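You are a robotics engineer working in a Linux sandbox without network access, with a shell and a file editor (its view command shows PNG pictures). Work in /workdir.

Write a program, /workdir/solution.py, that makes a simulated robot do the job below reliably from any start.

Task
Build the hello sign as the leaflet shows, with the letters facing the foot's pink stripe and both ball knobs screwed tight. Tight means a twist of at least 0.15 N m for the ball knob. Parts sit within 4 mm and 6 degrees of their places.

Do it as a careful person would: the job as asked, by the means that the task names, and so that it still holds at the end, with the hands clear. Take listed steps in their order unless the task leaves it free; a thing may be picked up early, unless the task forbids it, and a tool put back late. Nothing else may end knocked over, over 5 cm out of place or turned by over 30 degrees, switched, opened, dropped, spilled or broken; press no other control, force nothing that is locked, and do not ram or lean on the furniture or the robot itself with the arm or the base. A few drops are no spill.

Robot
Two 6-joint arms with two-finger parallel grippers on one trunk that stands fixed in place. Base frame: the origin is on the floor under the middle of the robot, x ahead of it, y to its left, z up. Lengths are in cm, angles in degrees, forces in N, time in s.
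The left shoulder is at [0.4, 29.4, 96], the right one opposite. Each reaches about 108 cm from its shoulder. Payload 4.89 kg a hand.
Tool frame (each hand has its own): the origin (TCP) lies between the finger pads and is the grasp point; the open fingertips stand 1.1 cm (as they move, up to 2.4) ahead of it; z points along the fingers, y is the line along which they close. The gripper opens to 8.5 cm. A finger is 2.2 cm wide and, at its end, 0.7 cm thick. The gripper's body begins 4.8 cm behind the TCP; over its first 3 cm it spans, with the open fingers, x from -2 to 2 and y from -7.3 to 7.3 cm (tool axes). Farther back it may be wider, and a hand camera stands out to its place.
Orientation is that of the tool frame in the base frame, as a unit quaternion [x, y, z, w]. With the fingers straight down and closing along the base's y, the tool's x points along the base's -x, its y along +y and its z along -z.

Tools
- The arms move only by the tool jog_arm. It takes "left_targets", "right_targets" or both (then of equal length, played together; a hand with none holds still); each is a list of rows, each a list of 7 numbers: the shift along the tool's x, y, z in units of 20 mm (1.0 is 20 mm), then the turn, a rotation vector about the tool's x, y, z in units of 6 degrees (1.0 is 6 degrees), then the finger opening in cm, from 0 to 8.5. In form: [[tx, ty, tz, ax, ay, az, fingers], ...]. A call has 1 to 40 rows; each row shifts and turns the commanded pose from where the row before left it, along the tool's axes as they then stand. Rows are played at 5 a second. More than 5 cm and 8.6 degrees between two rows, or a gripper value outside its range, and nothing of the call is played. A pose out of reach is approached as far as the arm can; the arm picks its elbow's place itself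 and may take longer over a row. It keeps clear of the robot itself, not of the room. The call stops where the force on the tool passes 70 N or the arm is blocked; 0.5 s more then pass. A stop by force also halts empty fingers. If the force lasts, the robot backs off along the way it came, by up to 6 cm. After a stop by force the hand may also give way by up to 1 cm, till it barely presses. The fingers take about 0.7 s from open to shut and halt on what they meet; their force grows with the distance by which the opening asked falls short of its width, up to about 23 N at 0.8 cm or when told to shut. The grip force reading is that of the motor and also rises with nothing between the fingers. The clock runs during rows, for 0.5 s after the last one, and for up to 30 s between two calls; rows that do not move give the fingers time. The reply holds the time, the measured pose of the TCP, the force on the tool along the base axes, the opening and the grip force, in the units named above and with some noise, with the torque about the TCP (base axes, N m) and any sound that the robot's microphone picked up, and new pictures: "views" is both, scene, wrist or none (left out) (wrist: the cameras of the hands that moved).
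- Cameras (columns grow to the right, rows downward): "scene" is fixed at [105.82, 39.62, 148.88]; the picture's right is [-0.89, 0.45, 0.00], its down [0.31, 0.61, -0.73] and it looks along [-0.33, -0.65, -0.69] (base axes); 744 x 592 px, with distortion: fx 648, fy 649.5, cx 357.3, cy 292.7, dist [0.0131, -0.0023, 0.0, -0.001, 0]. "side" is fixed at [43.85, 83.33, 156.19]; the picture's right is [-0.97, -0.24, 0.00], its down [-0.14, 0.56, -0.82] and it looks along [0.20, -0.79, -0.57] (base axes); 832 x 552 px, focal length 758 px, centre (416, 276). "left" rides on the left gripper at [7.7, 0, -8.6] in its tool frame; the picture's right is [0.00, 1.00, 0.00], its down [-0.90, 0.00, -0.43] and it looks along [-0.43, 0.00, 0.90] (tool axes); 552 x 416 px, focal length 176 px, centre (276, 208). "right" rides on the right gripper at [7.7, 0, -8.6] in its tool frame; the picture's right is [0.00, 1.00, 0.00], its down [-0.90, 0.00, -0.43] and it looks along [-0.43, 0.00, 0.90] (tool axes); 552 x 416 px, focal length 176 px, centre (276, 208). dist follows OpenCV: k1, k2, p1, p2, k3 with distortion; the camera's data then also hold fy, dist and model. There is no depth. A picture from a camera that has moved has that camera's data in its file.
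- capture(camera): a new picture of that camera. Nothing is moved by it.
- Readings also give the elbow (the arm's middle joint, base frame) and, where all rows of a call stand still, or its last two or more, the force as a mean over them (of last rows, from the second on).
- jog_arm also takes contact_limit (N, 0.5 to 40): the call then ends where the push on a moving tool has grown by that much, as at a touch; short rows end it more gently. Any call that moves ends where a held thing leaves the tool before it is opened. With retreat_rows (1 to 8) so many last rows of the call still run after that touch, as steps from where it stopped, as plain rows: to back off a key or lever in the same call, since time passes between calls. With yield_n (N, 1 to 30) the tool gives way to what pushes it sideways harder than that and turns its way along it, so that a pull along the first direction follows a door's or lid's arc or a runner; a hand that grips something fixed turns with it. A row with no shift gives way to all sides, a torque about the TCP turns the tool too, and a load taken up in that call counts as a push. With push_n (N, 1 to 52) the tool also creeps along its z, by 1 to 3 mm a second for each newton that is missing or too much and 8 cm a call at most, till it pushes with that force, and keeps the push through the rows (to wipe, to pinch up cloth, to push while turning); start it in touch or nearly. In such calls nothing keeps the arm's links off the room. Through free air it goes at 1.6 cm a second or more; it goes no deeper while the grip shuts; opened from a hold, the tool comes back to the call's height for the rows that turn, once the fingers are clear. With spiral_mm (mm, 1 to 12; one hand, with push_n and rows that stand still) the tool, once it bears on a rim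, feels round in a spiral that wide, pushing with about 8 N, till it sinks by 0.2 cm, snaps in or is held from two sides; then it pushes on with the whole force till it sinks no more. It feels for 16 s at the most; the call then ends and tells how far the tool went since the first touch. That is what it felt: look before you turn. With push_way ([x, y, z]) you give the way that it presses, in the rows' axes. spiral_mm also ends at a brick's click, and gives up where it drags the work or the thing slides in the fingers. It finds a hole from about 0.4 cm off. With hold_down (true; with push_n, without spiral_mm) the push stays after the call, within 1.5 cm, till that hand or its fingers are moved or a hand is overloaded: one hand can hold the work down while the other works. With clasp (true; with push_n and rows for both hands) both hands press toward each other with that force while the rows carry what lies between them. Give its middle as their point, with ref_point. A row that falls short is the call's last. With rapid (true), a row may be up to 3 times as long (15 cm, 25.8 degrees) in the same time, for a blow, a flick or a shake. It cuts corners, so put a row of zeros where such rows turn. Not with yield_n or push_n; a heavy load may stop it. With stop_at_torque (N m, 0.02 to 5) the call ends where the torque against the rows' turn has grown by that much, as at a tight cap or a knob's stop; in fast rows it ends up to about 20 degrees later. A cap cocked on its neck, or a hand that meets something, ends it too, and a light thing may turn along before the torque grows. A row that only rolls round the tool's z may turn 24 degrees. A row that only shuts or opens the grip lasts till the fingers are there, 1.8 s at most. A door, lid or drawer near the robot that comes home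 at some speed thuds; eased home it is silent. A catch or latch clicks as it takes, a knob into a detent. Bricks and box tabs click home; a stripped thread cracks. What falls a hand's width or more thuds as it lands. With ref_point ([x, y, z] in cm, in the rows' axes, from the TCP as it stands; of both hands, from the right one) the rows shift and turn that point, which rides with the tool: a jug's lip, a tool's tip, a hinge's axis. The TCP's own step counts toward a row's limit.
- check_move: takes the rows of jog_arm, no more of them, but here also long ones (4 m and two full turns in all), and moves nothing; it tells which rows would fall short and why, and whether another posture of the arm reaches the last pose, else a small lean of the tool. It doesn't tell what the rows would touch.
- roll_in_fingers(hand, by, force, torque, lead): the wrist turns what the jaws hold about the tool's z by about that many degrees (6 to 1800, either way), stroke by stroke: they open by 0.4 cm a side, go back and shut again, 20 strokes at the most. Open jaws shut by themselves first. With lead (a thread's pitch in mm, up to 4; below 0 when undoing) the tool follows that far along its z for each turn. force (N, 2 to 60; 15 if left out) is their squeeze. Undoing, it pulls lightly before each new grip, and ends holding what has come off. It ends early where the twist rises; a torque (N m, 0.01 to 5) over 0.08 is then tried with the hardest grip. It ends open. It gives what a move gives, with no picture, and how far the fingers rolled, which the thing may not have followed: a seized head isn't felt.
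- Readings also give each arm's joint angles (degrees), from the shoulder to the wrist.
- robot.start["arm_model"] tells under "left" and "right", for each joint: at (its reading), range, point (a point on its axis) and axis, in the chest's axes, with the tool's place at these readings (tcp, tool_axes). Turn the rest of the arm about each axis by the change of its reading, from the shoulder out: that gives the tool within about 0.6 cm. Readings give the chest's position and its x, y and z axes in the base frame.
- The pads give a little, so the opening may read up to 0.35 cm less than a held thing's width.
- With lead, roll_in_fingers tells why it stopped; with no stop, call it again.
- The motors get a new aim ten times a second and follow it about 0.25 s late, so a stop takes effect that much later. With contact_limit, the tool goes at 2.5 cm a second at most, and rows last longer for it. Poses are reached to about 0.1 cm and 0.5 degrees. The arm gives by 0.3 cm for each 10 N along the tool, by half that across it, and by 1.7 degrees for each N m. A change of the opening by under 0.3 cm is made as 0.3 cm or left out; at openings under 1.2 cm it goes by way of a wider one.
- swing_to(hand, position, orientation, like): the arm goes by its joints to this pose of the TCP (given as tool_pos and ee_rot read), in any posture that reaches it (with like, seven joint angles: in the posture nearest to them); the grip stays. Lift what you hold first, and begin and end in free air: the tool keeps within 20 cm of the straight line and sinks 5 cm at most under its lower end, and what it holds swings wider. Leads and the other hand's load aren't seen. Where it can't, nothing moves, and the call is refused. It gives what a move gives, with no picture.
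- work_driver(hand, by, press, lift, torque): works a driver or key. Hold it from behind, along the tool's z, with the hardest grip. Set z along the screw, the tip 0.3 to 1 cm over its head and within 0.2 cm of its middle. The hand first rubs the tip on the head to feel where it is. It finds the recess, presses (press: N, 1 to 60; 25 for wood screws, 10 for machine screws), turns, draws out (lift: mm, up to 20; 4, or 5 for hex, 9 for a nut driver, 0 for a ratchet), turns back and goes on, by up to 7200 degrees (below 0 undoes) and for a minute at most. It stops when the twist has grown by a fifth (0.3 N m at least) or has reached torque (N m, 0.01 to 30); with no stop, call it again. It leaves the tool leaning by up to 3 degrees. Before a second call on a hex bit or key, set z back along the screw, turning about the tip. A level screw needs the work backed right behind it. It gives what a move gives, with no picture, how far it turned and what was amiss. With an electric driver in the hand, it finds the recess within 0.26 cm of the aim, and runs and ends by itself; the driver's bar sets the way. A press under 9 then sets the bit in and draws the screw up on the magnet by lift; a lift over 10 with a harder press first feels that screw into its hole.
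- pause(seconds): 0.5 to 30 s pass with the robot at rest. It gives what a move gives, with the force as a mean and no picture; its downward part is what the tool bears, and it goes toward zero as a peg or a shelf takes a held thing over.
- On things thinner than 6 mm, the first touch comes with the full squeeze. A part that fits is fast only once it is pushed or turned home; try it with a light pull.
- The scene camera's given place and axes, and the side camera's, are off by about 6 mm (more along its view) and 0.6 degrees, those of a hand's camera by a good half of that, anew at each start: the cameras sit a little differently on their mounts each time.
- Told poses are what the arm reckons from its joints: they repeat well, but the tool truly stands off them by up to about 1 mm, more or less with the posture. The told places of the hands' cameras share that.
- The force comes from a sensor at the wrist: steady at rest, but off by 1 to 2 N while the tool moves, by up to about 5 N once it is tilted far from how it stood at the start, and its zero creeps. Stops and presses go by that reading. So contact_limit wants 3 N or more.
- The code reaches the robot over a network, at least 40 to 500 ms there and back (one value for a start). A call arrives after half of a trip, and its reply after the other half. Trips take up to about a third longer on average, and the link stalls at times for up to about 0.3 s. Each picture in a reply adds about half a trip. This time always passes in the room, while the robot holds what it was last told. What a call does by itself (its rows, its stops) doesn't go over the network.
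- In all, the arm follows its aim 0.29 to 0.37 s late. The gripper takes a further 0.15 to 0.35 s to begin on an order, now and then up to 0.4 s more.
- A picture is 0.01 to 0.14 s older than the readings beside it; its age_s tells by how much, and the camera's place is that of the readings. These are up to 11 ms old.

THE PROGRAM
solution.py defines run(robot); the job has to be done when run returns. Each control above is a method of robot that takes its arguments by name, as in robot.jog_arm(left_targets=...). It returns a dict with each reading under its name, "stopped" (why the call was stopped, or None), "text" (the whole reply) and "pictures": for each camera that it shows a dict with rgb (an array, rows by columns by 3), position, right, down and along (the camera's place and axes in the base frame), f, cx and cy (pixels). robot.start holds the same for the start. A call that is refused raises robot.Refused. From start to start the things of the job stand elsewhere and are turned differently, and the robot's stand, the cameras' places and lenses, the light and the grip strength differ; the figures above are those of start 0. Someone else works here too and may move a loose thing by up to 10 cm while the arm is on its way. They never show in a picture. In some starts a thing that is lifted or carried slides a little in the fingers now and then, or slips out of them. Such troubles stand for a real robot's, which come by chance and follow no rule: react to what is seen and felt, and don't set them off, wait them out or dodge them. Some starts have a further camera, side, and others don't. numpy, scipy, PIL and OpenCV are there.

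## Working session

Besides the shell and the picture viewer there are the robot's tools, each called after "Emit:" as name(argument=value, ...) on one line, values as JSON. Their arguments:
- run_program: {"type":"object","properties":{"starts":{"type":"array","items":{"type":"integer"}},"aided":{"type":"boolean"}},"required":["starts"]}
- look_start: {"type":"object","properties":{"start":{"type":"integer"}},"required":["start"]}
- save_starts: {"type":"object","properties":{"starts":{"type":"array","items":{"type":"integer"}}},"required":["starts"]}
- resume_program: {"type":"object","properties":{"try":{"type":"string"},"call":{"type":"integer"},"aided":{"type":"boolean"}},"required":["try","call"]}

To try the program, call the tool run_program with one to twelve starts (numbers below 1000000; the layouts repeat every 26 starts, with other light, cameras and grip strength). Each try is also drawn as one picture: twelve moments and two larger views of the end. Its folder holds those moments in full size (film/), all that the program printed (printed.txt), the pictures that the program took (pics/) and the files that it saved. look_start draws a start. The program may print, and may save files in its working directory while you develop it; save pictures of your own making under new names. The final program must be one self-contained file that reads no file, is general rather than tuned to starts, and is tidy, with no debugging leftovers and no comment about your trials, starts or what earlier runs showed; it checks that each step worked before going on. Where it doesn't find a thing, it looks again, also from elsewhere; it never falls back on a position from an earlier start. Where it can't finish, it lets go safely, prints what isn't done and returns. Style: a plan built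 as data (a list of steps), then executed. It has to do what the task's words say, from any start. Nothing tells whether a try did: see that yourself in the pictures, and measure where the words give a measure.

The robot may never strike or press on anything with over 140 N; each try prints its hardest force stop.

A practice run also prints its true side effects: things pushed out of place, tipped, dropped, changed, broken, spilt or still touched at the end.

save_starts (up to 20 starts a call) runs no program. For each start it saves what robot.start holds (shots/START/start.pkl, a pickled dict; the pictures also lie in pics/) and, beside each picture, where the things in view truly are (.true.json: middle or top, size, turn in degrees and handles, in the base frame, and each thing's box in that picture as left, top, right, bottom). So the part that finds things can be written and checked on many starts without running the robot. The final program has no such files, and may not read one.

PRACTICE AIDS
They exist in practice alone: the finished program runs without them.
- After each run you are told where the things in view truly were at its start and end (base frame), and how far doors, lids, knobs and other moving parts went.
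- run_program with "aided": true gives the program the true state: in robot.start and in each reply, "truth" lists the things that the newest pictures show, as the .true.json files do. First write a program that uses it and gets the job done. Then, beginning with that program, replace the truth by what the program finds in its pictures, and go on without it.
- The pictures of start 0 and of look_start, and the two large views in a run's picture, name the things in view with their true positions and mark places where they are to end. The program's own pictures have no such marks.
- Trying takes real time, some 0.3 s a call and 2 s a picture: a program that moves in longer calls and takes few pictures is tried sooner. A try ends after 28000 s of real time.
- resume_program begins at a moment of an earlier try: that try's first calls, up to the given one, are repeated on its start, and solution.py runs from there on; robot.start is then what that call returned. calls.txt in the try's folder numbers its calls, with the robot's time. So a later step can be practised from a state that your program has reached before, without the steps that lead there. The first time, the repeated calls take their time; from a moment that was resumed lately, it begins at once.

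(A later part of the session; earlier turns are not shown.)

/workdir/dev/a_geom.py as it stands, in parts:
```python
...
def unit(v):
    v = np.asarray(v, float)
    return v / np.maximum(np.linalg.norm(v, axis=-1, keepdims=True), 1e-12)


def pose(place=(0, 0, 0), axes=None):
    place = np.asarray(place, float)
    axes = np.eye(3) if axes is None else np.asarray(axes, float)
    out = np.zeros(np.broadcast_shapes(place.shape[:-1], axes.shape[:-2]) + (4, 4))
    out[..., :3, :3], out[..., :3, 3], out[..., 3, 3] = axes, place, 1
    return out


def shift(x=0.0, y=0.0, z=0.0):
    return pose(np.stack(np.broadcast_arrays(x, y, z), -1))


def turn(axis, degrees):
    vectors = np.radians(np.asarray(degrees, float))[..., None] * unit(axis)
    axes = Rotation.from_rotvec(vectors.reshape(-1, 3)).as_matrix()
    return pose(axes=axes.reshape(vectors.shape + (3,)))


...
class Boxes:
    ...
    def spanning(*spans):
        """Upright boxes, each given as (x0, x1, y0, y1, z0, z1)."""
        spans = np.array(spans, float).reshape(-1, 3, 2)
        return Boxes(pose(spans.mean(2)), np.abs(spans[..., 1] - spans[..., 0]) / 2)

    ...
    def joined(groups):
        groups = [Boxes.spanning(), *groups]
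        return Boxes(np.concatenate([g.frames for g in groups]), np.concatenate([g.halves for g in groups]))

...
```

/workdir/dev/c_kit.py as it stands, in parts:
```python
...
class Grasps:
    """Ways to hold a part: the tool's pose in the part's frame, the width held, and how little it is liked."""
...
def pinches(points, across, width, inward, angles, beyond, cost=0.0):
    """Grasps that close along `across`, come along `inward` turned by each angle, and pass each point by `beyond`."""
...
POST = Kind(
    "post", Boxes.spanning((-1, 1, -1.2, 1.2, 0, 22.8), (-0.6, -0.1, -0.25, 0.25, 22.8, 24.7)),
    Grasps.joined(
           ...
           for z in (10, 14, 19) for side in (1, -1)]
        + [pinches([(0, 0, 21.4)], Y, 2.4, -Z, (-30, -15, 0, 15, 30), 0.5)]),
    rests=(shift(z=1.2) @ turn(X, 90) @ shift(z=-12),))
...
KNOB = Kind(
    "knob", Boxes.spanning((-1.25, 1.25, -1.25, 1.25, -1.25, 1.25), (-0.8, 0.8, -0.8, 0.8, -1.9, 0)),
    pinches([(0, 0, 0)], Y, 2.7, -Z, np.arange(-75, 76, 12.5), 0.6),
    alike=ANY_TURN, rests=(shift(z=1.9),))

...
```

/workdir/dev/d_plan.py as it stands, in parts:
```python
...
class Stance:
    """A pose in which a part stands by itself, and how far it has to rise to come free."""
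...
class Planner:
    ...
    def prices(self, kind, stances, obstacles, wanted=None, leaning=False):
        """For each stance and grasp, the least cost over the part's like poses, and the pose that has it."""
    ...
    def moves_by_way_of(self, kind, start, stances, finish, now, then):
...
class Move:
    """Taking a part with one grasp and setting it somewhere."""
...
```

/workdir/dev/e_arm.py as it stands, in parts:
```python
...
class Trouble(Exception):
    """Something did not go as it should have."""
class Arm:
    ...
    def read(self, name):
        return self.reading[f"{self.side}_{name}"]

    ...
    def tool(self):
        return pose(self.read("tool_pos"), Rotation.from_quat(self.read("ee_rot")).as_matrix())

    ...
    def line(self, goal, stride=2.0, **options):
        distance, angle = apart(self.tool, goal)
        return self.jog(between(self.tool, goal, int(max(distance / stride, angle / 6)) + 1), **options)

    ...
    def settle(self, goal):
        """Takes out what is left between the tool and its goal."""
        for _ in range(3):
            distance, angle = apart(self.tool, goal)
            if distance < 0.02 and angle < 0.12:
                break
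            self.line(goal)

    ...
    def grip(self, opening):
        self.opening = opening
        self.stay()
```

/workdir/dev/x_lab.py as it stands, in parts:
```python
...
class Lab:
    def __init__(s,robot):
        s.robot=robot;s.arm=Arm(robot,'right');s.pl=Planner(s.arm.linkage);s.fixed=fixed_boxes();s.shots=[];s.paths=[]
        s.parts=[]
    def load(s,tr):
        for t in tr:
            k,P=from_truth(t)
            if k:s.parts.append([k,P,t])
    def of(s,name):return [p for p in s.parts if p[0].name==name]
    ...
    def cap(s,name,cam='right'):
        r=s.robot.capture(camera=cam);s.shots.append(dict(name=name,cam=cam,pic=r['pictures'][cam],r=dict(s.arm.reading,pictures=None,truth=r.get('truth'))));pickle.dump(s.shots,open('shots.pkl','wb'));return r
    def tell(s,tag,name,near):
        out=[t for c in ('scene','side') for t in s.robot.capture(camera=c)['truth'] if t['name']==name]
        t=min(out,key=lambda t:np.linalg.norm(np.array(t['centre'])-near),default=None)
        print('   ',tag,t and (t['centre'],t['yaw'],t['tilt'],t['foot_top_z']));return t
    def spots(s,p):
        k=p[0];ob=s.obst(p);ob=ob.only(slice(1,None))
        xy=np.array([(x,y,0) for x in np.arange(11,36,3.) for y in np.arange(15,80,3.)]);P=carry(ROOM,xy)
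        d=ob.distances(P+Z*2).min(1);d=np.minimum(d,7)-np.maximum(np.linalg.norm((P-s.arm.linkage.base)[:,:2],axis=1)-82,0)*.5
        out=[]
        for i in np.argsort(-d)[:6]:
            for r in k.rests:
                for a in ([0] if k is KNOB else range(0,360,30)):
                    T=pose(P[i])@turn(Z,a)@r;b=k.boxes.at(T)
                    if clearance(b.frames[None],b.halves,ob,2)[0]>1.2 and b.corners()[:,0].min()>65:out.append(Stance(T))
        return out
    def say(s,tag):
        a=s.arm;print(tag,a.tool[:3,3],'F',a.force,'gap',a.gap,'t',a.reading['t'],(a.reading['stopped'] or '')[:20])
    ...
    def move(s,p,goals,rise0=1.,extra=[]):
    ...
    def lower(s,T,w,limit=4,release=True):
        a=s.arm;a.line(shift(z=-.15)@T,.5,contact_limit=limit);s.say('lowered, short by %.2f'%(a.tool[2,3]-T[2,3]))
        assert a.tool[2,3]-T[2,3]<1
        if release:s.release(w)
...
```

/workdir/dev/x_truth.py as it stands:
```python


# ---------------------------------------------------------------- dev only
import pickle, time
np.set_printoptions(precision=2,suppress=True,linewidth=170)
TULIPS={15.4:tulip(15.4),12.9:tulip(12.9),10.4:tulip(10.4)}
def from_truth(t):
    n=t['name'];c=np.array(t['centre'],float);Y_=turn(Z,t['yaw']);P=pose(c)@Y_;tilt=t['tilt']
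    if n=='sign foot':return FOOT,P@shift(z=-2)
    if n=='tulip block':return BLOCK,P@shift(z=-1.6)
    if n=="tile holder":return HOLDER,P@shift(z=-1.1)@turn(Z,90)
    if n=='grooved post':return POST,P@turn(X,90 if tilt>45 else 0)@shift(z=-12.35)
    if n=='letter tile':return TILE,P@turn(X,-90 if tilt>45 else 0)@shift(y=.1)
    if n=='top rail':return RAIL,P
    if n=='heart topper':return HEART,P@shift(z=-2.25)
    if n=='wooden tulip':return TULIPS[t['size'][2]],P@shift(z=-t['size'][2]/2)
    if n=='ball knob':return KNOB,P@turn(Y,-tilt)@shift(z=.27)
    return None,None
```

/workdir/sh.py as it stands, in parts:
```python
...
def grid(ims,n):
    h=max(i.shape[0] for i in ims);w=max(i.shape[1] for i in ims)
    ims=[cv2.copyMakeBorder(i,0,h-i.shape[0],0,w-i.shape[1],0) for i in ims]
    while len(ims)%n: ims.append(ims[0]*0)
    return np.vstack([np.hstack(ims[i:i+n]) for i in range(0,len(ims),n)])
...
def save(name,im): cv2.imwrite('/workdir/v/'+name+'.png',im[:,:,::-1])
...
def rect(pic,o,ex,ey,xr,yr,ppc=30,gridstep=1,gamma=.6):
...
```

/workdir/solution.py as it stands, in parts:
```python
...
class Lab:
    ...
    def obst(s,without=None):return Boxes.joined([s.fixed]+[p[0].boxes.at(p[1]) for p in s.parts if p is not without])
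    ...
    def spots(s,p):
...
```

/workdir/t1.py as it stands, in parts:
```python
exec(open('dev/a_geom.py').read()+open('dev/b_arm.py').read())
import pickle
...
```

Emit:
run_program(starts=[0], aided=true)

```text
start 0: the program crashed; ended at 252 s after 158 calls; force stops 1, the hardest at 70 N; side effects: sg post1 is still touched; picture: runs/016_start0/film.png
truly, at the start (base frame, cm): sign foot middle [81.0, -16.6, 76.0], turned 12.0 degrees; grooved post middle [94.7, -9.1, 75.2], turned 179.0 degrees; grooved post middle [95.5, -41.9, 75.2], turned 0.0 degrees; letter tile middle [64.5, -18.0, 75.9], turned 99.0 degrees; letter tile middle [67.3, -27.7, 75.9], turned 105.0 degrees; letter tile middle [91.1, -3.5, 75.9], turned 89.0 degrees; letter tile middle [80.2, -28.1, 75.9], turned -84.0 degrees; letter tile middle [74.1, 12.6, 75.9], turned 170.0 degrees; top rail middle [86.7, -31.2, 74.6], turned 79.0 degrees; heart topper middle [68.5, -52.1, 78.3], turned -82.0 degrees; wooden tulip middle [67.9, -46.5, 82.3], turned -82.0 degrees; wooden tulip middle [66.3, -35.6, 79.8], turned -82.0 degrees; wooden tulip middle [67.0, -41.1, 81.1], turned -82.0 degrees; ball knob middle [78.0, -48.2, 75.3], turned 141.0 degrees; ball knob middle [76.3, -39.8, 75.3], turned -51.0 degrees; tile holder middle [77.5, -4.0, 75.1], turned -90.0 degrees
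truly, at the end (base frame, cm): sign foot middle [81.0, -16.6, 76.0], turned 12.0 degrees; grooved post middle [85.0, -15.8, 87.0], turned -168.0 degrees; grooved post middle [77.2, -17.5, 90.3], turned 12.0 degrees; letter tile middle [64.5, -18.0, 75.9], turned 99.0 degrees; letter tile middle [67.3, -27.7, 75.9], turned 105.0 degrees; letter tile middle [71.3, 6.8, 75.9], turned -150.0 degrees; letter tile middle [80.2, -28.1, 75.9], turned -84.0 degrees; letter tile middle [74.1, 12.6, 75.9], turned 170.0 degrees; top rail middle [86.7, -31.2, 74.6], turned 79.0 degrees; heart topper middle [68.5, -52.1, 78.3], turned -82.0 degrees; wooden tulip middle [67.9, -46.5, 82.3], turned -82.0 degrees; wooden tulip middle [66.3, -35.6, 79.8], turned -82.0 degrees; wooden tulip middle [67.0, -41.1, 81.1], turned -82.0 degrees; ball knob middle [75.7, -49.8, 75.3], turned -151.0 degrees; ball knob middle [74.7, -42.3, 75.3], turned -122.0 degrees; tile holder middle [77.5, -4.0, 75.1], turned -90.0 degrees
d in row 3 (ri
post moves 40 cost 12.141004359832449 last False plan s 0.10648608207702637 tool z [ 0.28 -0.   -0.96] [ 0.  0. -1.]
took post [94.12 -7.38 77.47] F [-0.39 -0.29  2.18] gap 2.07 t 59.4 stopped in row 1 (ri
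lowered, short by 1.00 [ 87.29 -45.53  77.66] F [-0.1 -0.6  0.3] gap 2.01 t 72.8 stopped in row 2 (ri
post moves 16 cost 3.076392641152118 last True plan s 0.021061420440673828 tool z [-0.25 -0.43 -0.87] [-0.18  0.85 -0.5 ]
took post [ 87.8  -44.72  76.94] F [-0.18 -1.51  0.64] gap 2.01 t 97.0 
lowered, short by 0.08 [ 85.23 -17.42  89.66] F [-0.8  1.3  0. ] gap 2.01 t 113.0 stopped in row 9 (ri
    post ([85.0, -15.8, 87.0], -168.0, 0, [74.6, 99.3])
post moves 2 cost 10.698291026740423 last False plan s 0.08628606796264648 tool z [ 0. -0. -1.] [ 0.  0. -1.]
took post [ 95.54 -43.59  76.7 ] F [-0.22 -0.36  0.35] gap 2.01 t 133.9 
TROUBLE the arm did not get through (stopped in row 12 (right hand): the held thing left the tool; the commanded pose is now the measured one)
[[  0.8   -0.     0.6   85.97]
 [  0.6    0.    -0.8  -38.34]
 [  0.     1.     0.    75.2 ]
 [  0.     0.     0.     1.  ]]
post moves 40 cost 19.12913338859233 last False plan s 0.15236496925354004 tool z [ 0. -0. -1.] [-0. -0. -1.]
took post [ 89.62 -43.16  76.72] F [-0.34 -0.03  0.51] gap 2.01 t 159.8 
lowered, short by 0.07 [ 92.28 -39.06  76.73] F [ 0.1 -0.9  2.5] gap 2.01 t 170.2 
post moves 8 cost 10.761633388592253 last False plan s 0.09683918952941895 tool z [-0. -0. -1.] [ 0.  0. -1.]
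took post [ 88.31 -46.03  76.62] F [-0.07 -0.15  0.83] gap 2.01 t 194.0 
lowered, short by -0.07 [ 89.29 -45.26  76.59] F [-0.2  0.2  1.9] gap 2.01 t 208.4 
post moves 3 cost 2.530791026740486 last True plan s 0.013067483901977539 tool z [-0.   -0.71 -0.71] [ 0.15 -0.69 -0.71]
took post [ 89.31 -43.73  76.7 ] F [-0.28 -1.27  2.03] gap 2.01 t 234.3 
lowered, short by 3.55 [ 76.86 -15.96  93.68] F [ 0.7 -1.4  1.7] gap 2.01 t 251.4 stopped in row 4 (ri
Traceback (most recent call last):
  File "solution.py", line 762, in run
    s.lower(T,w);free=[i for i in free if apart(seats[i],p[1])[0]>1];s.tell('post','grooved post',p[1][:3,3]+12*Z)
    ~~~~~~~^^^^^
  File "solution.py", line 745, in lower
    assert a.tool[2,3]-T[2,3]<1
           ^^^^^^^^^^^^^^^^^^^^
AssertionError
```

```bash
cd /workdir
cat >> dev/x_truth.py <<'EOF'
class Logged:
    def __init__(s,robot):s._r=robot;s.start=robot.start;s.Refused=robot.Refused;s._n=0;s._f=open('log.txt','w')
    def __getattr__(s,name):
        def call(**kw):
            r=getattr(s._r,name)(**kw);s._n+=1
            h='left' if 'left_targets' in kw or kw.get('hand')=='left' else 'right'
            import traceback;who='<'.join(f.name for f in traceback.extract_stack()[-2:-7:-1])
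            print(s._n,name,who,len(kw.get(h+'_targets',[])),{k:v for k,v in kw.items() if 'targets' not in k and k!='views'},r.get('t'),r.get(h+'_tool_pos'),r.get(h+'_contact_force'),r.get(h+'_finger_gap'),r.get('stopped'),[l for l in r['text'].split('\n') if 'sound' in l or 'hardest' in l],file=s._f,flush=True)
            return r
        return call
EOF
sed -i 's/s.robot=robot;s.arm=Arm(robot/robot=Logged(robot);s.robot=robot;s.arm=Arm(robot/' dev/x_lab.py
cat >> dev/x_lab.py <<'EOF'
def scan(s,T0,ex,ey,offs,depth=.9,limit=3):
    a=s.arm;out=[]
    for dx,dy in offs:
        T=pose(dx*ex+dy*ey)@T0;a.line(T);a.settle(T)
        a.line(shift(z=-depth)@T,.15,contact_limit=limit);d=T[2,3]-a.tool[2,3];out.append(d)
        a.line(shift(z=d)@a.tool)
    return np.array(out)
EOF
cat > dev/x8.py <<'EOF'
def run(robot):
    s=Lab(robot);a=s.arm;a.opening=0
    T0=shift(z=.35)@a.tool;F=turn(Z,12);xs=np.arange(-.3,.21,.1)
    for y in np.arange(-.2,.31,.1):
        print('%.1f'%y,scan(s,T0,F[:3,0],F[:3,1],[(x,y) for x in xs]));s.tell('','grooved post',[77,-17,90])
EOF
./mk.sh a_geom.py b_arm.py c_kit.py d_plan.py e_arm.py x_truth.py x_lab.py x8.py; grep -n capture runs/016_start0/calls.txt | tr '\n' ' '
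```

```text
8:8 17.5 s capture 20:20 37.3 s capture 30:30 52.5 s capture 43:43 71.6 s capture 53:53 89.2 s capture 67:67 110.0 s capture 71:71 116.4 s capture 72:72 116.7 s capture 79:79 126.1 s capture 89:89 142.4 s capture 90:90 142.7 s capture 91:91 142.9 s capture 98:98 152.3 s capture 110:110 168.7 s capture 120:120 186.5 s capture 133:133 206.9 s capture 144:144 226.6 s capture 157:157 249.9 s capture 
```

Emit:
resume_program(try="016_start0", call=158, aided=true)

```text
start 0: the program ran to its end; ended at 502 s after 226 calls; force stops 1, the hardest at 70 N; side effects: sg post1 is still touched; picture: runs/017_start0/film.png
truly, at the start (base frame, cm): sign foot middle [81.0, -16.6, 76.0], turned 12.0 degrees; grooved post middle [94.7, -9.1, 75.2], turned 179.0 degrees; grooved post middle [95.5, -41.9, 75.2], turned 0.0 degrees; letter tile middle [64.5, -18.0, 75.9], turned 99.0 degrees; letter tile middle [67.3, -27.7, 75.9], turned 105.0 degrees; letter tile middle [91.1, -3.5, 75.9], turned 89.0 degrees; letter tile middle [80.2, -28.1, 75.9], turned -84.0 degrees; letter tile middle [74.1, 12.6, 75.9], turned 170.0 degrees; top rail middle [86.7, -31.2, 74.6], turned 79.0 degrees; heart topper middle [68.5, -52.1, 78.3], turned -82.0 degrees; wooden tulip middle [67.9, -46.5, 82.3], turned -82.0 degrees; wooden tulip middle [66.3, -35.6, 79.8], turned -82.0 degrees; wooden tulip middle [67.0, -41.1, 81.1], turned -82.0 degrees; ball knob middle [78.0, -48.2, 75.3], turned 141.0 degrees; ball knob middle [76.3, -39.8, 75.3], turned -51.0 degrees; tile holder middle [77.5, -4.0, 75.1], turned -90.0 degrees
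truly, at the end (base frame, cm): sign foot middle [81.0, -16.6, 76.0], turned 12.0 degrees; grooved post middle [85.0, -15.8, 87.0], turned -168.0 degrees; grooved post middle [77.3, -17.2, 90.8], turned 12.0 degrees; letter tile middle [64.5, -18.0, 75.9], turned 99.0 degrees; letter tile middle [67.3, -27.7, 75.9], turned 105.0 degrees; letter tile middle [71.3, 6.8, 75.9], turned -150.0 degrees; letter tile middle [80.2, -28.1, 75.9], turned -84.0 degrees; letter tile middle [74.1, 12.6, 75.9], turned 170.0 degrees; top rail middle [86.7, -31.2, 74.6], turned 79.0 degrees; heart topper middle [68.5, -52.1, 78.3], turned -82.0 degrees; wooden tulip middle [67.9, -46.5, 82.3], turned -82.0 degrees; wooden tulip middle [66.3, -35.6, 79.8], turned -82.0 degrees; wooden tulip middle [67.0, -41.1, 81.1], turned -82.0 degrees; ball knob middle [75.7, -49.8, 75.3], turned -151.0 degrees; ball knob middle [74.7, -42.3, 75.3], turned -122.0 degrees; tile holder middle [77.5, -4.0, 75.1], turned -90.0 degrees
-0.2 [0.32 0.39 0.35 0.36 0.36 0.33]
     ([77.4, -17.7, 90.6], 12.0, 2, [78.2, 103.0])
-0.1 [0.31 0.33 0.36 0.38 0.35 0.34]
     ([77.3, -17.6, 90.6], 12.0, 1, [78.2, 103.0])
0.0 [0.36 0.38 0.36 0.36 0.37 0.36]
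     ([77.4, -17.4, 90.7], 12.0, 1, [78.3, 103.1])
0.1 [0.32 0.36 0.34 0.37 0.36 0.38]
     ([77.3, -17.4, 90.7], 12.0, 1, [78.3, 103.1])
0.2 [0.32 0.84 0.45 0.8  0.92 0.89]
     ([77.3, -17.2, 90.7], 12.0, 1, [78.3, 103.1])
0.3 [0.35 0.35 0.6  0.9  0.91 0.49]
     ([77.3, -17.2, 90.8], 12.0, 1, [78.4, 103.2])
```

```bash
cd /workdir; cat >> dev/x_lab.py <<'EOF'
def hop(s,T,entry,ex,ey,offs,probe=.8,limit=3,name=''):
    a=s.arm
    for dx,dy in offs:
        A=pose(dx*ex+dy*ey+Z*(entry+.4))@T;a.line(A);a.settle(A)
        a.line(shift(z=-.4-probe)@A,.15,contact_limit=limit);d=A[2,3]-.4-a.tool[2,3];print('  hop',name,dx,dy,'in by %.2f'%d,a.force)
        if d>probe*.6:return pose(dx*ex+dy*ey)@T
        a.line(shift(z=d+.4)@a.tool)
    raise Trouble('no way in')
def setup(robot):
    s=Lab(robot);a=s.arm;a.opening=0 if a.read('grasp_force')>10 else a.gap
    import json
    tr=[{"name":"sign foot","centre":[81,-16.6,76],"yaw":12,"tilt":0},{"name":"tile holder","centre":[77.5,-4,75.1],"yaw":-90,"tilt":0},{"name":"tulip block","centre":[67.4,-44,75.6],"yaw":-82,"tilt":0},
     {"name":"top rail","centre":[86.7,-31.2,74.6],"yaw":79,"tilt":0},{"name":"heart topper","centre":[68.5,-52.1,78.3],"yaw":-82,"tilt":0},
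     {"name":"grooved post","centre":[85,-15.8,86.95],"yaw":-168,"tilt":0},{"name":"grooved post","centre":[77.1,-17.4,86.95],"yaw":12,"tilt":0},
     {"name":"ball knob","centre":[75.7,-49.8,75.3],"yaw":-151,"tilt":75},{"name":"ball knob","centre":[74.7,-42.3,75.3],"yaw":-122,"tilt":75}]
    tr+=[{"name":"letter tile","centre":[x,y,75.9],"yaw":w,"tilt":0} for x,y,w in[(64.5,-18,99),(67.3,-27.7,105),(71.3,6.8,-150),(80.2,-28.1,-84),(74.1,12.6,170)]]
    tr+=[{"name":"wooden tulip","centre":c,"yaw":0,"tilt":0,"size":[0,0,l]} for c,l in[([66.3,-35.6,79.8],10.4),([67,-41.1,81.05],12.9),([67.9,-46.5,82.3],15.4)]]
    s.load(tr);return s,a,s.of('foot')[0][1]
CROSS=[(0,0),(0,.15),(0,-.15),(.15,0),(-.15,0),(0,.3),(0,-.3)]
EOF
cat > dev/x8.py <<'EOF'
def run(robot):
    s,a,F=setup(robot);ex,ey=F[:3,0],F[:3,1]
    T=hop(s,shift(z=-3.4)@a.tool,3.4,ex,ey,[(0,0),(0,.3),(0,-.3),(0,.6)]);s.lower(T,2.0,6);s.tell('post','grooved post',[77,-17,87])
    for i,p in enumerate(s.of('tile')[:5]):
        zs=4+1.9+3.8*i;zr=max(zs,16.5)
        T,w=s.move(p,[Stance(F@shift(z=zr),25.9-zr)])
        T=hop(s,T,25.3-zr,ex,ey,CROSS);s.lower(T,w);p[1]=F@shift(z=zs);s.tell('tile','letter tile',p[1][:3,3]);s.cap('after')
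    p=s.of('rail')[0];T,w=s.move(p,[Stance(F@shift(z=24),2.5)]);T=hop(s,T,1.9,ex,ey,CROSS);s.lower(T,w);s.tell('rail','top rail',p[1][:3,3]);s.cap('after')
EOF
./mk.sh a_geom.py b_arm.py c_kit.py d_plan.py e_arm.py x_truth.py x_lab.py x8.py
```

```text
(no output)
```

Emit:
resume_program(try="016_start0", call=158, aided=true)

```text
start 0: the program ran to its end; ended at 625 s after 250 calls; force stops 0; side effects: none; picture: runs/018_start0/film.png
truly, at the start (base frame, cm): sign foot middle [81.0, -16.6, 76.0], turned 12.0 degrees; grooved post middle [94.7, -9.1, 75.2], turned 179.0 degrees; grooved post middle [95.5, -41.9, 75.2], turned 0.0 degrees; letter tile middle [64.5, -18.0, 75.9], turned 99.0 degrees; letter tile middle [67.3, -27.7, 75.9], turned 105.0 degrees; letter tile middle [91.1, -3.5, 75.9], turned 89.0 degrees; letter tile middle [80.2, -28.1, 75.9], turned -84.0 degrees; letter tile middle [74.1, 12.6, 75.9], turned 170.0 degrees; top rail middle [86.7, -31.2, 74.6], turned 79.0 degrees; heart topper middle [68.5, -52.1, 78.3], turned -82.0 degrees; wooden tulip middle [67.9, -46.5, 82.3], turned -82.0 degrees; wooden tulip middle [66.3, -35.6, 79.8], turned -82.0 degrees; wooden tulip middle [67.0, -41.1, 81.1], turned -82.0 degrees; ball knob middle [78.0, -48.2, 75.3], turned 141.0 degrees; ball knob middle [76.3, -39.8, 75.3], turned -51.0 degrees; tile holder middle [77.5, -4.0, 75.1], turned -90.0 degrees
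truly, at the end (base frame, cm): sign foot middle [81.0, -16.6, 76.0], turned 12.0 degrees; grooved post middle [85.0, -15.8, 87.0], turned -168.0 degrees; grooved post middle [77.1, -17.4, 87.0], turned 12.0 degrees; letter tile middle [81.1, -16.7, 79.9], turned 12.0 degrees; letter tile middle [81.0, -16.7, 83.7], turned 12.0 degrees; letter tile middle [81.1, -16.7, 87.5], turned 12.0 degrees; letter tile middle [81.1, -16.6, 91.3], turned 12.0 degrees; letter tile middle [81.0, -16.7, 95.1], turned 12.0 degrees; top rail middle [81.0, -16.5, 97.7], turned 12.0 degrees; heart topper middle [68.5, -52.1, 78.3], turned -82.0 degrees; wooden tulip middle [67.9, -46.5, 82.3], turned -82.0 degrees; wooden tulip middle [66.3, -35.6, 79.8], turned -82.0 degrees; wooden tulip middle [67.0, -41.1, 81.1], turned -82.0 degrees; ball knob middle [75.7, -49.8, 75.3], turned -151.0 degrees; ball knob middle [74.7, -42.3, 75.3], turned -122.0 degrees; tile holder middle [77.5, -4.0, 75.1], turned -90.0 degrees
 [ 81.   -16.59  92.43] F [ 0.1 -0.2  0.6] gap 1.39 t 317.5 
    tile ([81.0, -16.8, 79.9], 12.0, 0, [78.0, 81.8])
tile moves 1 cost 0.2194115914097135 last True plan s 0.009347200393676758 tool z [ 0.  0. -1.] [ 0.  0. -1.]
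took tile [ 67.28 -27.77  77.96] F [-0.08  0.11  0.78] gap 1.39 t 342.1 
  hop  0 0 in by 0.77 [-0.2 -0.2  0.6]
lowered, short by -0.14 [ 81.04 -16.79  92.39] F [-0.1  0.2  0.5] gap 1.39 t 364.9 
    tile ([81.1, -16.6, 83.7], 12.0, 0, [81.8, 85.6])
tile moves 40 cost 6.108456785154655 last False plan s 0.17335796356201172 tool z [ 0.  0. -1.] [ 0.  0. -1.]
took tile [71.33  6.77 77.99] F [-0.63 -0.17  0.54] gap 1.39 t 386.8 
lowered, short by 0.07 [ 89.27 -44.31  78.  ] F [ 0.2 -0.6  1.5] gap 1.39 t 403.0 stopped in row 3 (ri
tile moves 1 cost 0.10845678515465497 last True plan s 0.009206056594848633 tool z [ 0.  0. -1.] [ 0.  0. -1.]
took tile [ 89.21 -44.25  77.92] F [-0.22  0.12  0.64] gap 1.39 t 427.0 
  hop  0 0 in by 0.83 [-0.2  0.   0.4]
lowered, short by -0.18 [ 81.   -16.69  92.35] F [-0.6 -0.2  0.2] gap 1.39 t 449.5 
    tile ([81.1, -16.7, 87.5], 11.0, 0, [85.6, 89.4])
tile moves 40 cost 6.108456785154656 last False plan s 0.13231706619262695 tool z [ 0.  0. -1.] [ 0.  0. -1.]
took tile [ 80.15 -28.08  77.92] F [-0.59  0.17  0.4 ] gap 1.39 t 474.9 
lowered, short by -0.01 [ 74.44 -29.25  77.92] F [-0.7 -0.4  0.3] gap 1.39 t 488.4 stopped in row 3 (ri
tile moves 1 cost 0.10845678515465605 last True plan s 0.008949518203735352 tool z [ 0.  0. -1.] [ 0.  0. -1.]
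took tile [ 74.33 -29.26  77.98] F [-0.22  0.25  0.18] gap 1.39 t 512.0 
  hop  0 0 in by 0.83 [-0.3  0.  -0.4]
lowered, short by 0.04 [ 81.02 -16.64  93.37] F [ 0.1 -0.1  1.3] gap 1.39 t 534.7 stopped in row 15 (r
    tile ([81.1, -16.6, 91.3], 12.0, 0, [89.4, 93.2])
tile moves 1 cost 2.409684095979312e-16 last True plan s 0.008992671966552734 tool z [ 0.  0. -1.] [ 0.  0. -1.]
took tile [74.11 12.59 77.93] F [-0.17  0.16  0.47] gap 1.39 t 559.0 
  hop  0 0 in by 0.80 [ 0.2 -0.2  0.2]
lowered, short by -0.03 [ 81.  -16.7  97.1] F [-0.1 -0.2  1.8] gap 1.39 t 581.3 
    tile ([81.0, -16.7, 95.1], 12.0, 0, [93.2, 97.0])
rail moves 26 cost 1.590000000000022 last True plan s 0.018764734268188477 tool z [ 0.  0. -1.] [ 0.  0. -1.]
took rail [ 86.71 -31.23  76.54] F [-0.36  0.6   0.54] gap 2.58 t 603.3 
  hop  0 0 in by 0.78 [0.1 0.2 0.4]
lowered, short by -0.16 [ 80.97 -16.54  99.82] F [-0.1 -0.2  0.8] gap 2.58 t 620.9 
    rail ([81.0, -16.5, 97.7], 12.0, 0, [97.1, 98.3])
```

```bash
cd /workdir
sed -i 's/0, 22.8), (-0.6, -0.1, -0.25, 0.25, 22.8, 24.7)/0, 22.5), (-0.6, -0.1, -0.25, 0.25, 22.5, 24.7)/; s/(0, 0, 21.4)/(0, 0, 21.3)/' dev/c_kit.py
cat >> dev/x_lab.py <<'EOF'
def setup2(robot):
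    s,a,F=setup(robot)
    for i,p in enumerate(s.of('tile')):p[1]=F@shift(z=5.9+3.8*i)
    s.of('rail')[0][1]=F@shift(z=23.7);return s,a,F
EOF
cat > dev/x8.py <<'EOF'
def run(robot):
    s,a,F=setup2(robot);ex,ey=F[:3,0],F[:3,1]
    g=KNOB.grasps;g.costs[:]=np.where(g.tools[:,2,2]<-.999,0,1e3)
    p=s.of('knob')[1];
    old=s.pl.moves
    def moves(kind,start,goals,stop,now):
        g.costs[:]=0
        pl=s.pl;placing,pp,_=pl.prices(kind,goals,now,g.tools[:,2,2]<-.999);fin=placing.min(0)
        tk,tp,_=pl.prices(kind,[start],now,np.isfinite(fin))
        if np.isfinite(tk+fin).any():
            i=(tk[0]+fin).argmin();return [Move(0,i,tp[0,i],0,goals[0],pp[0,i],True)]
        return pl.moves_by_way_of(kind,start,stop(),fin,now,None)
    s.pl.moves=moves
    T,w=s.move(p,[Stance(F@shift(4.35,0,24.3+1.9),1.8)])
    a.line(shift(z=0)@T,.15,contact_limit=3);s.say('touch %.2f'%(a.tool[2,3]-T[2,3]));s.tell('knob','ball knob',[85,-15,100]);s.cap('k')
    for i in range(3):
        a.reading=s.robot.roll_in_fingers(hand='right',by=720,force=15,lead=1.0,torque=.25);s.say('rolled');print(a.reading['stopped'],a.reading.get('fingers rolled'),a.reading.get('strokes'),a.read('wrist_torque'),a.joints);s.tell('knob','ball knob',[85,-15,100]);s.cap('k')
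EOF
./mk.sh a_geom.py b_arm.py c_kit.py d_plan.py e_arm.py x_truth.py x_lab.py x8.py; tail -1 runs/018_start0/calls.txt
```

```text
408 624.8 s capture
```

Emit:
resume_program(try="018_start0", call=408, aided=true)

```text
start 0: the program crashed; ended at 645 s after 12 calls; force stops 0; side effects: sg ball1 is still touched; picture: runs/019_start0/film.png
truly, at the start (base frame, cm): sign foot middle [81.0, -16.6, 76.0], turned 12.0 degrees; grooved post middle [94.7, -9.1, 75.2], turned 179.0 degrees; grooved post middle [95.5, -41.9, 75.2], turned 0.0 degrees; letter tile middle [64.5, -18.0, 75.9], turned 99.0 degrees; letter tile middle [67.3, -27.7, 75.9], turned 105.0 degrees; letter tile middle [91.1, -3.5, 75.9], turned 89.0 degrees; letter tile middle [80.2, -28.1, 75.9], turned -84.0 degrees; letter tile middle [74.1, 12.6, 75.9], turned 170.0 degrees; top rail middle [86.7, -31.2, 74.6], turned 79.0 degrees; heart topper middle [68.5, -52.1, 78.3], turned -82.0 degrees; wooden tulip middle [67.9, -46.5, 82.3], turned -82.0 degrees; wooden tulip middle [66.3, -35.6, 79.8], turned -82.0 degrees; wooden tulip middle [67.0, -41.1, 81.1], turned -82.0 degrees; ball knob middle [78.0, -48.2, 75.3], turned 141.0 degrees; ball knob middle [76.3, -39.8, 75.3], turned -51.0 degrees; tile holder middle [77.5, -4.0, 75.1], turned -90.0 degrees
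truly, at the end (base frame, cm): sign foot middle [81.0, -16.6, 76.0], turned 12.0 degrees; grooved post middle [85.0, -15.8, 87.0], turned -168.0 degrees; grooved post middle [77.1, -17.4, 87.0], turned 12.0 degrees; letter tile middle [81.0, -16.7, 79.9], turned 12.0 degrees; letter tile middle [81.0, -16.7, 83.7], turned 12.0 degrees; letter tile middle [81.0, -16.7, 87.5], turned 12.0 degrees; letter tile middle [81.1, -16.6, 91.3], turned 12.0 degrees; letter tile middle [81.0, -16.7, 95.1], turned 12.0 degrees; top rail middle [81.0, -16.5, 97.7], turned 12.0 degrees; heart topper middle [68.5, -52.1, 78.3], turned -82.0 degrees; wooden tulip middle [67.9, -46.5, 82.3], turned -82.0 degrees; wooden tulip middle [66.3, -35.6, 79.8], turned -82.0 degrees; wooden tulip middle [67.0, -41.1, 81.1], turned -82.0 degrees; ball knob middle [75.7, -49.8, 75.3], turned -151.0 degrees; ball knob middle [74.6, -42.2, 75.2], turned -120.0 degrees; tulip block middle [67.4, -44.0, 75.6], turned -82.0 degrees
knob moves 28 cost 8.271253401543216 last False plan s 0.23724722862243652 tool z [-0.22 -0.36 -0.91] [ 0.54 -0.54 -0.64]
took knob [ 75.15 -41.42  77.04] F [-0.56 -0.22  0.8 ] gap 3.57 t 644.9 
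Traceback (most recent call last):
  File "solution.py", line 807, in run
    T,w=s.move(p,[Stance(F@shift(4.35,0,24.3+1.9),1.8)])
        ~~~~~~^^^^^^^^^^^^^^^^^^^^^^^^^^^^^^^^^^^^^^^^^^
  File "solution.py", line 744, in move
    G=s.take(p,m,rise0);T=m.target@G;a=s.arm
  File "solution.py", line 738, in take
    assert not a.line(T,contact_limit=8);a.settle(T);a.grip(0);s.say('took '+k.name);assert abs(a.gap-w)<.25
                                                                                            ^^^^^^^^^^^^^^^^
AssertionError
```

```bash
cd /workdir; python - <<'EOF'
from sh import *
S=load('014_start0');S2=load('019_start0')
save('a',grid([rect(s['pic'],[75,-46,75.2],[1,0,0],[0,-1,0],(-5,5),(-7,7),36,gridstep=2) for s in (S[6],S[8],S2[0])],3))
EOF
```

```text
(no output)
```

View /workdir/v/a.png

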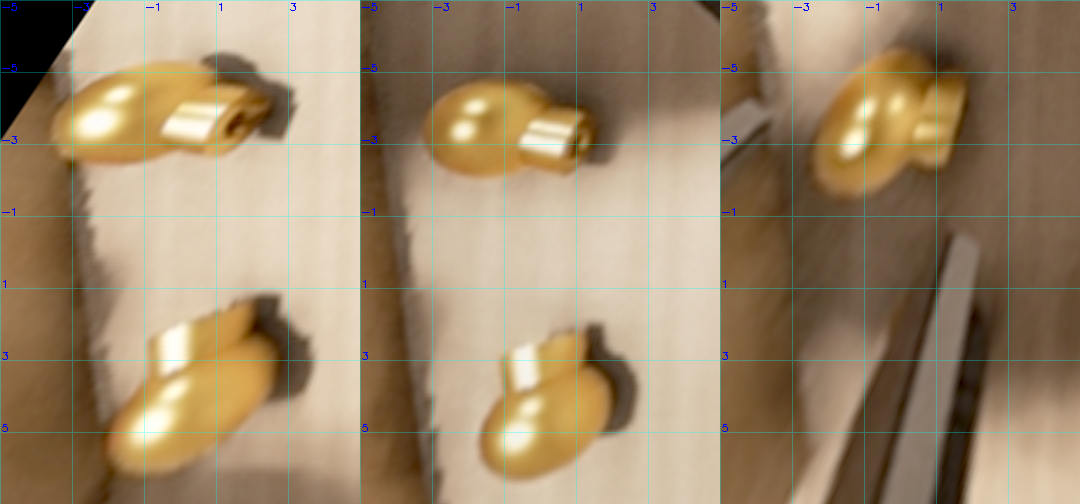

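```bash
cd /workdir; sed -i 's/"yaw":-151,"tilt":75/"yaw":100,"tilt":75/; s/"yaw":-122,"tilt":75/"yaw":-10,"tilt":75/' dev/x_lab.py; ./mk.sh a_geom.py b_arm.py c_kit.py d_plan.py e_arm.py x_truth.py x_lab.py x8.py
```

```text
(no output)
```

Emit:
resume_program(try="018_start0", call=408, aided=true)

```text
start 0: the program crashed; ended at 625 s after 0 calls; force stops 0; side effects: none; picture: runs/020_start0/film.png
truly, at the start (base frame, cm): sign foot middle [81.0, -16.6, 76.0], turned 12.0 degrees; grooved post middle [94.7, -9.1, 75.2], turned 179.0 degrees; grooved post middle [95.5, -41.9, 75.2], turned 0.0 degrees; letter tile middle [64.5, -18.0, 75.9], turned 99.0 degrees; letter tile middle [67.3, -27.7, 75.9], turned 105.0 degrees; letter tile middle [91.1, -3.5, 75.9], turned 89.0 degrees; letter tile middle [80.2, -28.1, 75.9], turned -84.0 degrees; letter tile middle [74.1, 12.6, 75.9], turned 170.0 degrees; top rail middle [86.7, -31.2, 74.6], turned 79.0 degrees; heart topper middle [68.5, -52.1, 78.3], turned -82.0 degrees; wooden tulip middle [67.9, -46.5, 82.3], turned -82.0 degrees; wooden tulip middle [66.3, -35.6, 79.8], turned -82.0 degrees; wooden tulip middle [67.0, -41.1, 81.1], turned -82.0 degrees; ball knob middle [78.0, -48.2, 75.3], turned 141.0 degrees; ball knob middle [76.3, -39.8, 75.3], turned -51.0 degrees; tile holder middle [77.5, -4.0, 75.1], turned -90.0 degrees
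truly, at the end (base frame, cm): sign foot middle [81.0, -16.6, 76.0], turned 12.0 degrees; grooved post middle [85.0, -15.8, 87.0], turned -168.0 degrees; grooved post middle [77.1, -17.4, 87.0], turned 12.0 degrees; letter tile middle [81.0, -16.7, 79.9], turned 12.0 degrees; letter tile middle [81.0, -16.7, 83.7], turned 12.0 degrees; letter tile middle [81.0, -16.7, 87.5], turned 12.0 degrees; letter tile middle [81.1, -16.6, 91.3], turned 12.0 degrees; letter tile middle [81.0, -16.7, 95.1], turned 12.0 degrees; top rail middle [81.0, -16.5, 97.7], turned 12.0 degrees; heart topper middle [68.5, -52.1, 78.3], turned -82.0 degrees; wooden tulip middle [67.9, -46.5, 82.3], turned -82.0 degrees; wooden tulip middle [66.3, -35.6, 79.8], turned -82.0 degrees; wooden tulip middle [67.0, -41.1, 81.1], turned -82.0 degrees; ball knob middle [75.7, -49.8, 75.3], turned -151.0 degrees; ball knob middle [74.7, -42.3, 75.3], turned -122.0 degrees; tile holder middle [77.5, -4.0, 75.1], turned -90.0 degrees
Traceback (most recent call last):
  File "solution.py", line 807, in run
    T,w=s.move(p,[Stance(F@shift(4.35,0,24.3+1.9),1.8)])
        ~~~~~~^^^^^^^^^^^^^^^^^^^^^^^^^^^^^^^^^^^^^^^^^^
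  File "solution.py", line 742, in move
    t=time.time();ms=s.pl.moves(p[0],Stance(p[1],rise0),goals,lambda:extra+s.spots(p),s.obst(p));m=ms[0]
                                                                                                   ~~^^^
IndexError: list index out of range
```

```bash
cd /workdir; sed -i 's/alike=ANY_TURN, rests=(shift(z=1.9),))/alike=ANY_TURN, rests=(shift(z=1.9), shift(z=1.35) @ turn(Y, -75)))/' dev/c_kit.py
sed -i 's/for a in (\[0\] if k is KNOB else range(0,360,30))/for a in ([0] if k is KNOB and r[2,2]>.9 else range(0,360,30))/' dev/x_lab.py; ./mk.sh a_geom.py b_arm.py c_kit.py d_plan.py e_arm.py x_truth.py x_lab.py x8.py
```

```text
(no output)
```

Emit:
resume_program(try="018_start0", call=408, aided=true)

```text
start 0: the program crashed; ended at 625 s after 0 calls; force stops 0; side effects: none; picture: runs/021_start0/film.png
truly, at the start (base frame, cm): sign foot middle [81.0, -16.6, 76.0], turned 12.0 degrees; grooved post middle [94.7, -9.1, 75.2], turned 179.0 degrees; grooved post middle [95.5, -41.9, 75.2], turned 0.0 degrees; letter tile middle [64.5, -18.0, 75.9], turned 99.0 degrees; letter tile middle [67.3, -27.7, 75.9], turned 105.0 degrees; letter tile middle [91.1, -3.5, 75.9], turned 89.0 degrees; letter tile middle [80.2, -28.1, 75.9], turned -84.0 degrees; letter tile middle [74.1, 12.6, 75.9], turned 170.0 degrees; top rail middle [86.7, -31.2, 74.6], turned 79.0 degrees; heart topper middle [68.5, -52.1, 78.3], turned -82.0 degrees; wooden tulip middle [67.9, -46.5, 82.3], turned -82.0 degrees; wooden tulip middle [66.3, -35.6, 79.8], turned -82.0 degrees; wooden tulip middle [67.0, -41.1, 81.1], turned -82.0 degrees; ball knob middle [78.0, -48.2, 75.3], turned 141.0 degrees; ball knob middle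 [76.3, -39.8, 75.3], turned -51.0 degrees; tile holder middle [77.5, -4.0, 75.1], turned -90.0 degrees
truly, at the end (base frame, cm): sign foot middle [81.0, -16.6, 76.0], turned 12.0 degrees; grooved post middle [85.0, -15.8, 87.0], turned -168.0 degrees; grooved post middle [77.1, -17.4, 87.0], turned 12.0 degrees; letter tile middle [81.0, -16.7, 79.9], turned 12.0 degrees; letter tile middle [81.0, -16.7, 83.7], turned 12.0 degrees; letter tile middle [81.0, -16.7, 87.5], turned 12.0 degrees; letter tile middle [81.1, -16.6, 91.3], turned 12.0 degrees; letter tile middle [81.0, -16.7, 95.1], turned 12.0 degrees; top rail middle [81.0, -16.5, 97.7], turned 12.0 degrees; heart topper middle [68.5, -52.1, 78.3], turned -82.0 degrees; wooden tulip middle [67.9, -46.5, 82.3], turned -82.0 degrees; wooden tulip middle [66.3, -35.6, 79.8], turned -82.0 degrees; wooden tulip middle [67.0, -41.1, 81.1], turned -82.0 degrees; ball knob middle [75.7, -49.8, 75.3], turned -151.0 degrees; ball knob middle [74.7, -42.3, 75.3], turned -122.0 degrees; tile holder middle [77.5, -4.0, 75.1], turned -90.0 degrees
Traceback (most recent call last):
  File "solution.py", line 807, in run
    T,w=s.move(p,[Stance(F@shift(4.35,0,24.3+1.9),1.8)])
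        ~~~~~~^^^^^^^^^^^^^^^^^^^^^^^^^^^^^^^^^^^^^^^^^^
  File "solution.py", line 742, in move
    t=time.time();ms=s.pl.moves(p[0],Stance(p[1],rise0),goals,lambda:extra+s.spots(p),s.obst(p));m=ms[0]
                                                                                                   ~~^^^
IndexError: list index out of range
```

```bash
cd /workdir; cat > /tmp/d1.py <<'EOF'
exec(open('/workdir/solution.py').read())
class R: start=pickle.load(open('/workdir/shots/0/start.pkl','rb'));Refused=Exception
import os;os.chdir('/tmp')
s,a,F=setup2(R);p=s.of('knob')[1];ob=s.obst(p);g=KNOB.grasps
print(s.pl.prices(KNOB,[Stance(F@shift(4.35,0,26.2),1.8)],ob)[0])
print(s.pl.prices(KNOB,[Stance(p[1])],ob)[0])
sp=s.spots(p);print(len(sp),{tuple(np.round(x.pose[:2,3])) for x in sp})
c=s.pl.prices(KNOB,sp,ob)[0];print(c[:3])
EOF
python /tmp/d1.py
```

```text
[[2.16 2.87 1.65 1.72 1.16 1.16 0.69 0.69 0.29 0.29 0.07 0.07 0.01 0.01 0.07 0.07 0.29 0.29 0.69 0.69 1.16 1.16 1.72 1.65 2.87 2.16]]
[[inf inf inf inf inf inf inf inf inf inf inf inf inf inf inf inf inf inf inf inf inf inf inf inf inf inf]]
78 {(np.float64(86.0), np.float64(-32.0)), (np.float64(77.0), np.float64(-35.0)), (np.float64(77.0), np.float64(-38.0)), (np.float64(77.0), np.float64(-32.0)), (np.float64(77.0), np.float64(-29.0)), (np.float64(83.0), np.float64(-44.0))}
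[[ inf  inf  inf  inf 1.8  1.23 0.69 0.69 0.29 0.29 0.05 0.05 0.   0.   0.05 0.05 0.29 0.29 0.69 0.69 1.23 1.8   inf  inf  inf  inf]
 [ inf  inf  inf  inf  inf  inf  inf  inf  inf  inf  inf  inf  inf  inf  inf  inf  inf  inf  inf  inf  inf  inf  inf  inf  inf  inf]
 [0.18 1.31 0.58  inf  inf  inf  inf  inf  inf  inf  inf  inf  inf  inf  inf  inf  inf  inf  inf  inf  inf  inf  inf 0.58 1.31 0.18]]
```

```bash
cd /workdir; python - <<'EOF'
s=open('dev/c_kit.py').read()
s=s.replace("""    pinches([(0, 0, 0)], Y, 2.7, -Z, np.arange(-75, 76, 12.5), 0.6),
""","""    Grasps.joined([pinches([(0, 0, 0)], Y, 2.7, -Z, np.arange(0, 76, 12.5), 0.6)]
                  + [pinches([(0, 0, 0)], (0, 0.98, skew), 2.7, (0, skew, -0.98), (50, 75), 0.6, 0.8)
                     for skew in (-0.2, 0.2)]),
""").replace("Boxes.spanning((-1.25, 1.25, -1.25, 1.25, -1.25, 1.25), (-0.8, 0.8, -0.8, 0.8, -1.9, 0))","Boxes.spanning((-1.1, 1.1, -1.1, 1.1, -1.1, 1.1), (-0.8, 0.8, -0.8, 0.8, -1.9, 0))")
open('dev/c_kit.py','w').write(s)
s=open('dev/b_arm.py').read()
s=s.replace("-171.0","-173.5").replace(" 171.0"," 173.5")
open('dev/b_arm.py','w').write(s)
EOF
./mk.sh a_geom.py b_arm.py c_kit.py d_plan.py e_arm.py x_truth.py x_lab.py x8.py; python /tmp/d1.py
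```

```text
Traceback (most recent call last):
  File "/tmp/d1.py", line 1, in <module>
    exec(open('/workdir/solution.py').read())
    ~~~~^^^^^^^^^^^^^^^^^^^^^^^^^^^^^^^^^^^^^
  File "<string>", line 352, in <module>
  File "<string>", line 280, in pinches
  File "<string>", line 45, in aimed
ValueError: incompatible dimensions for cross product
(dimension must be 2 or 3)
```

```bash
cd /workdir; python - <<'EOF'
s=open('dev/c_kit.py').read()
s=s.replace("(0, 0.98, skew), 2.7, (0, skew, -0.98), (50, 75)","unit(Y + skew * Z), 2.7, unit(skew * Y - Z), (50, 75)")
open('dev/c_kit.py','w').write(s)
EOF
./mk.sh a_geom.py b_arm.py c_kit.py d_plan.py e_arm.py x_truth.py x_lab.py x8.py; python /tmp/d1.py | head -2
```

```text
[[0.01 0.01 0.07 0.07 0.29 0.29 0.69 0.69 1.16 1.16 1.72 1.65 2.87 2.16 1.9  1.72 4.21 2.97 1.88 1.72 4.05 2.87]]
[[ inf  inf  inf  inf  inf  inf  inf  inf  inf  inf  inf  inf  inf  inf  inf  inf  inf 2.16  inf  inf  inf 1.9 ]]
```

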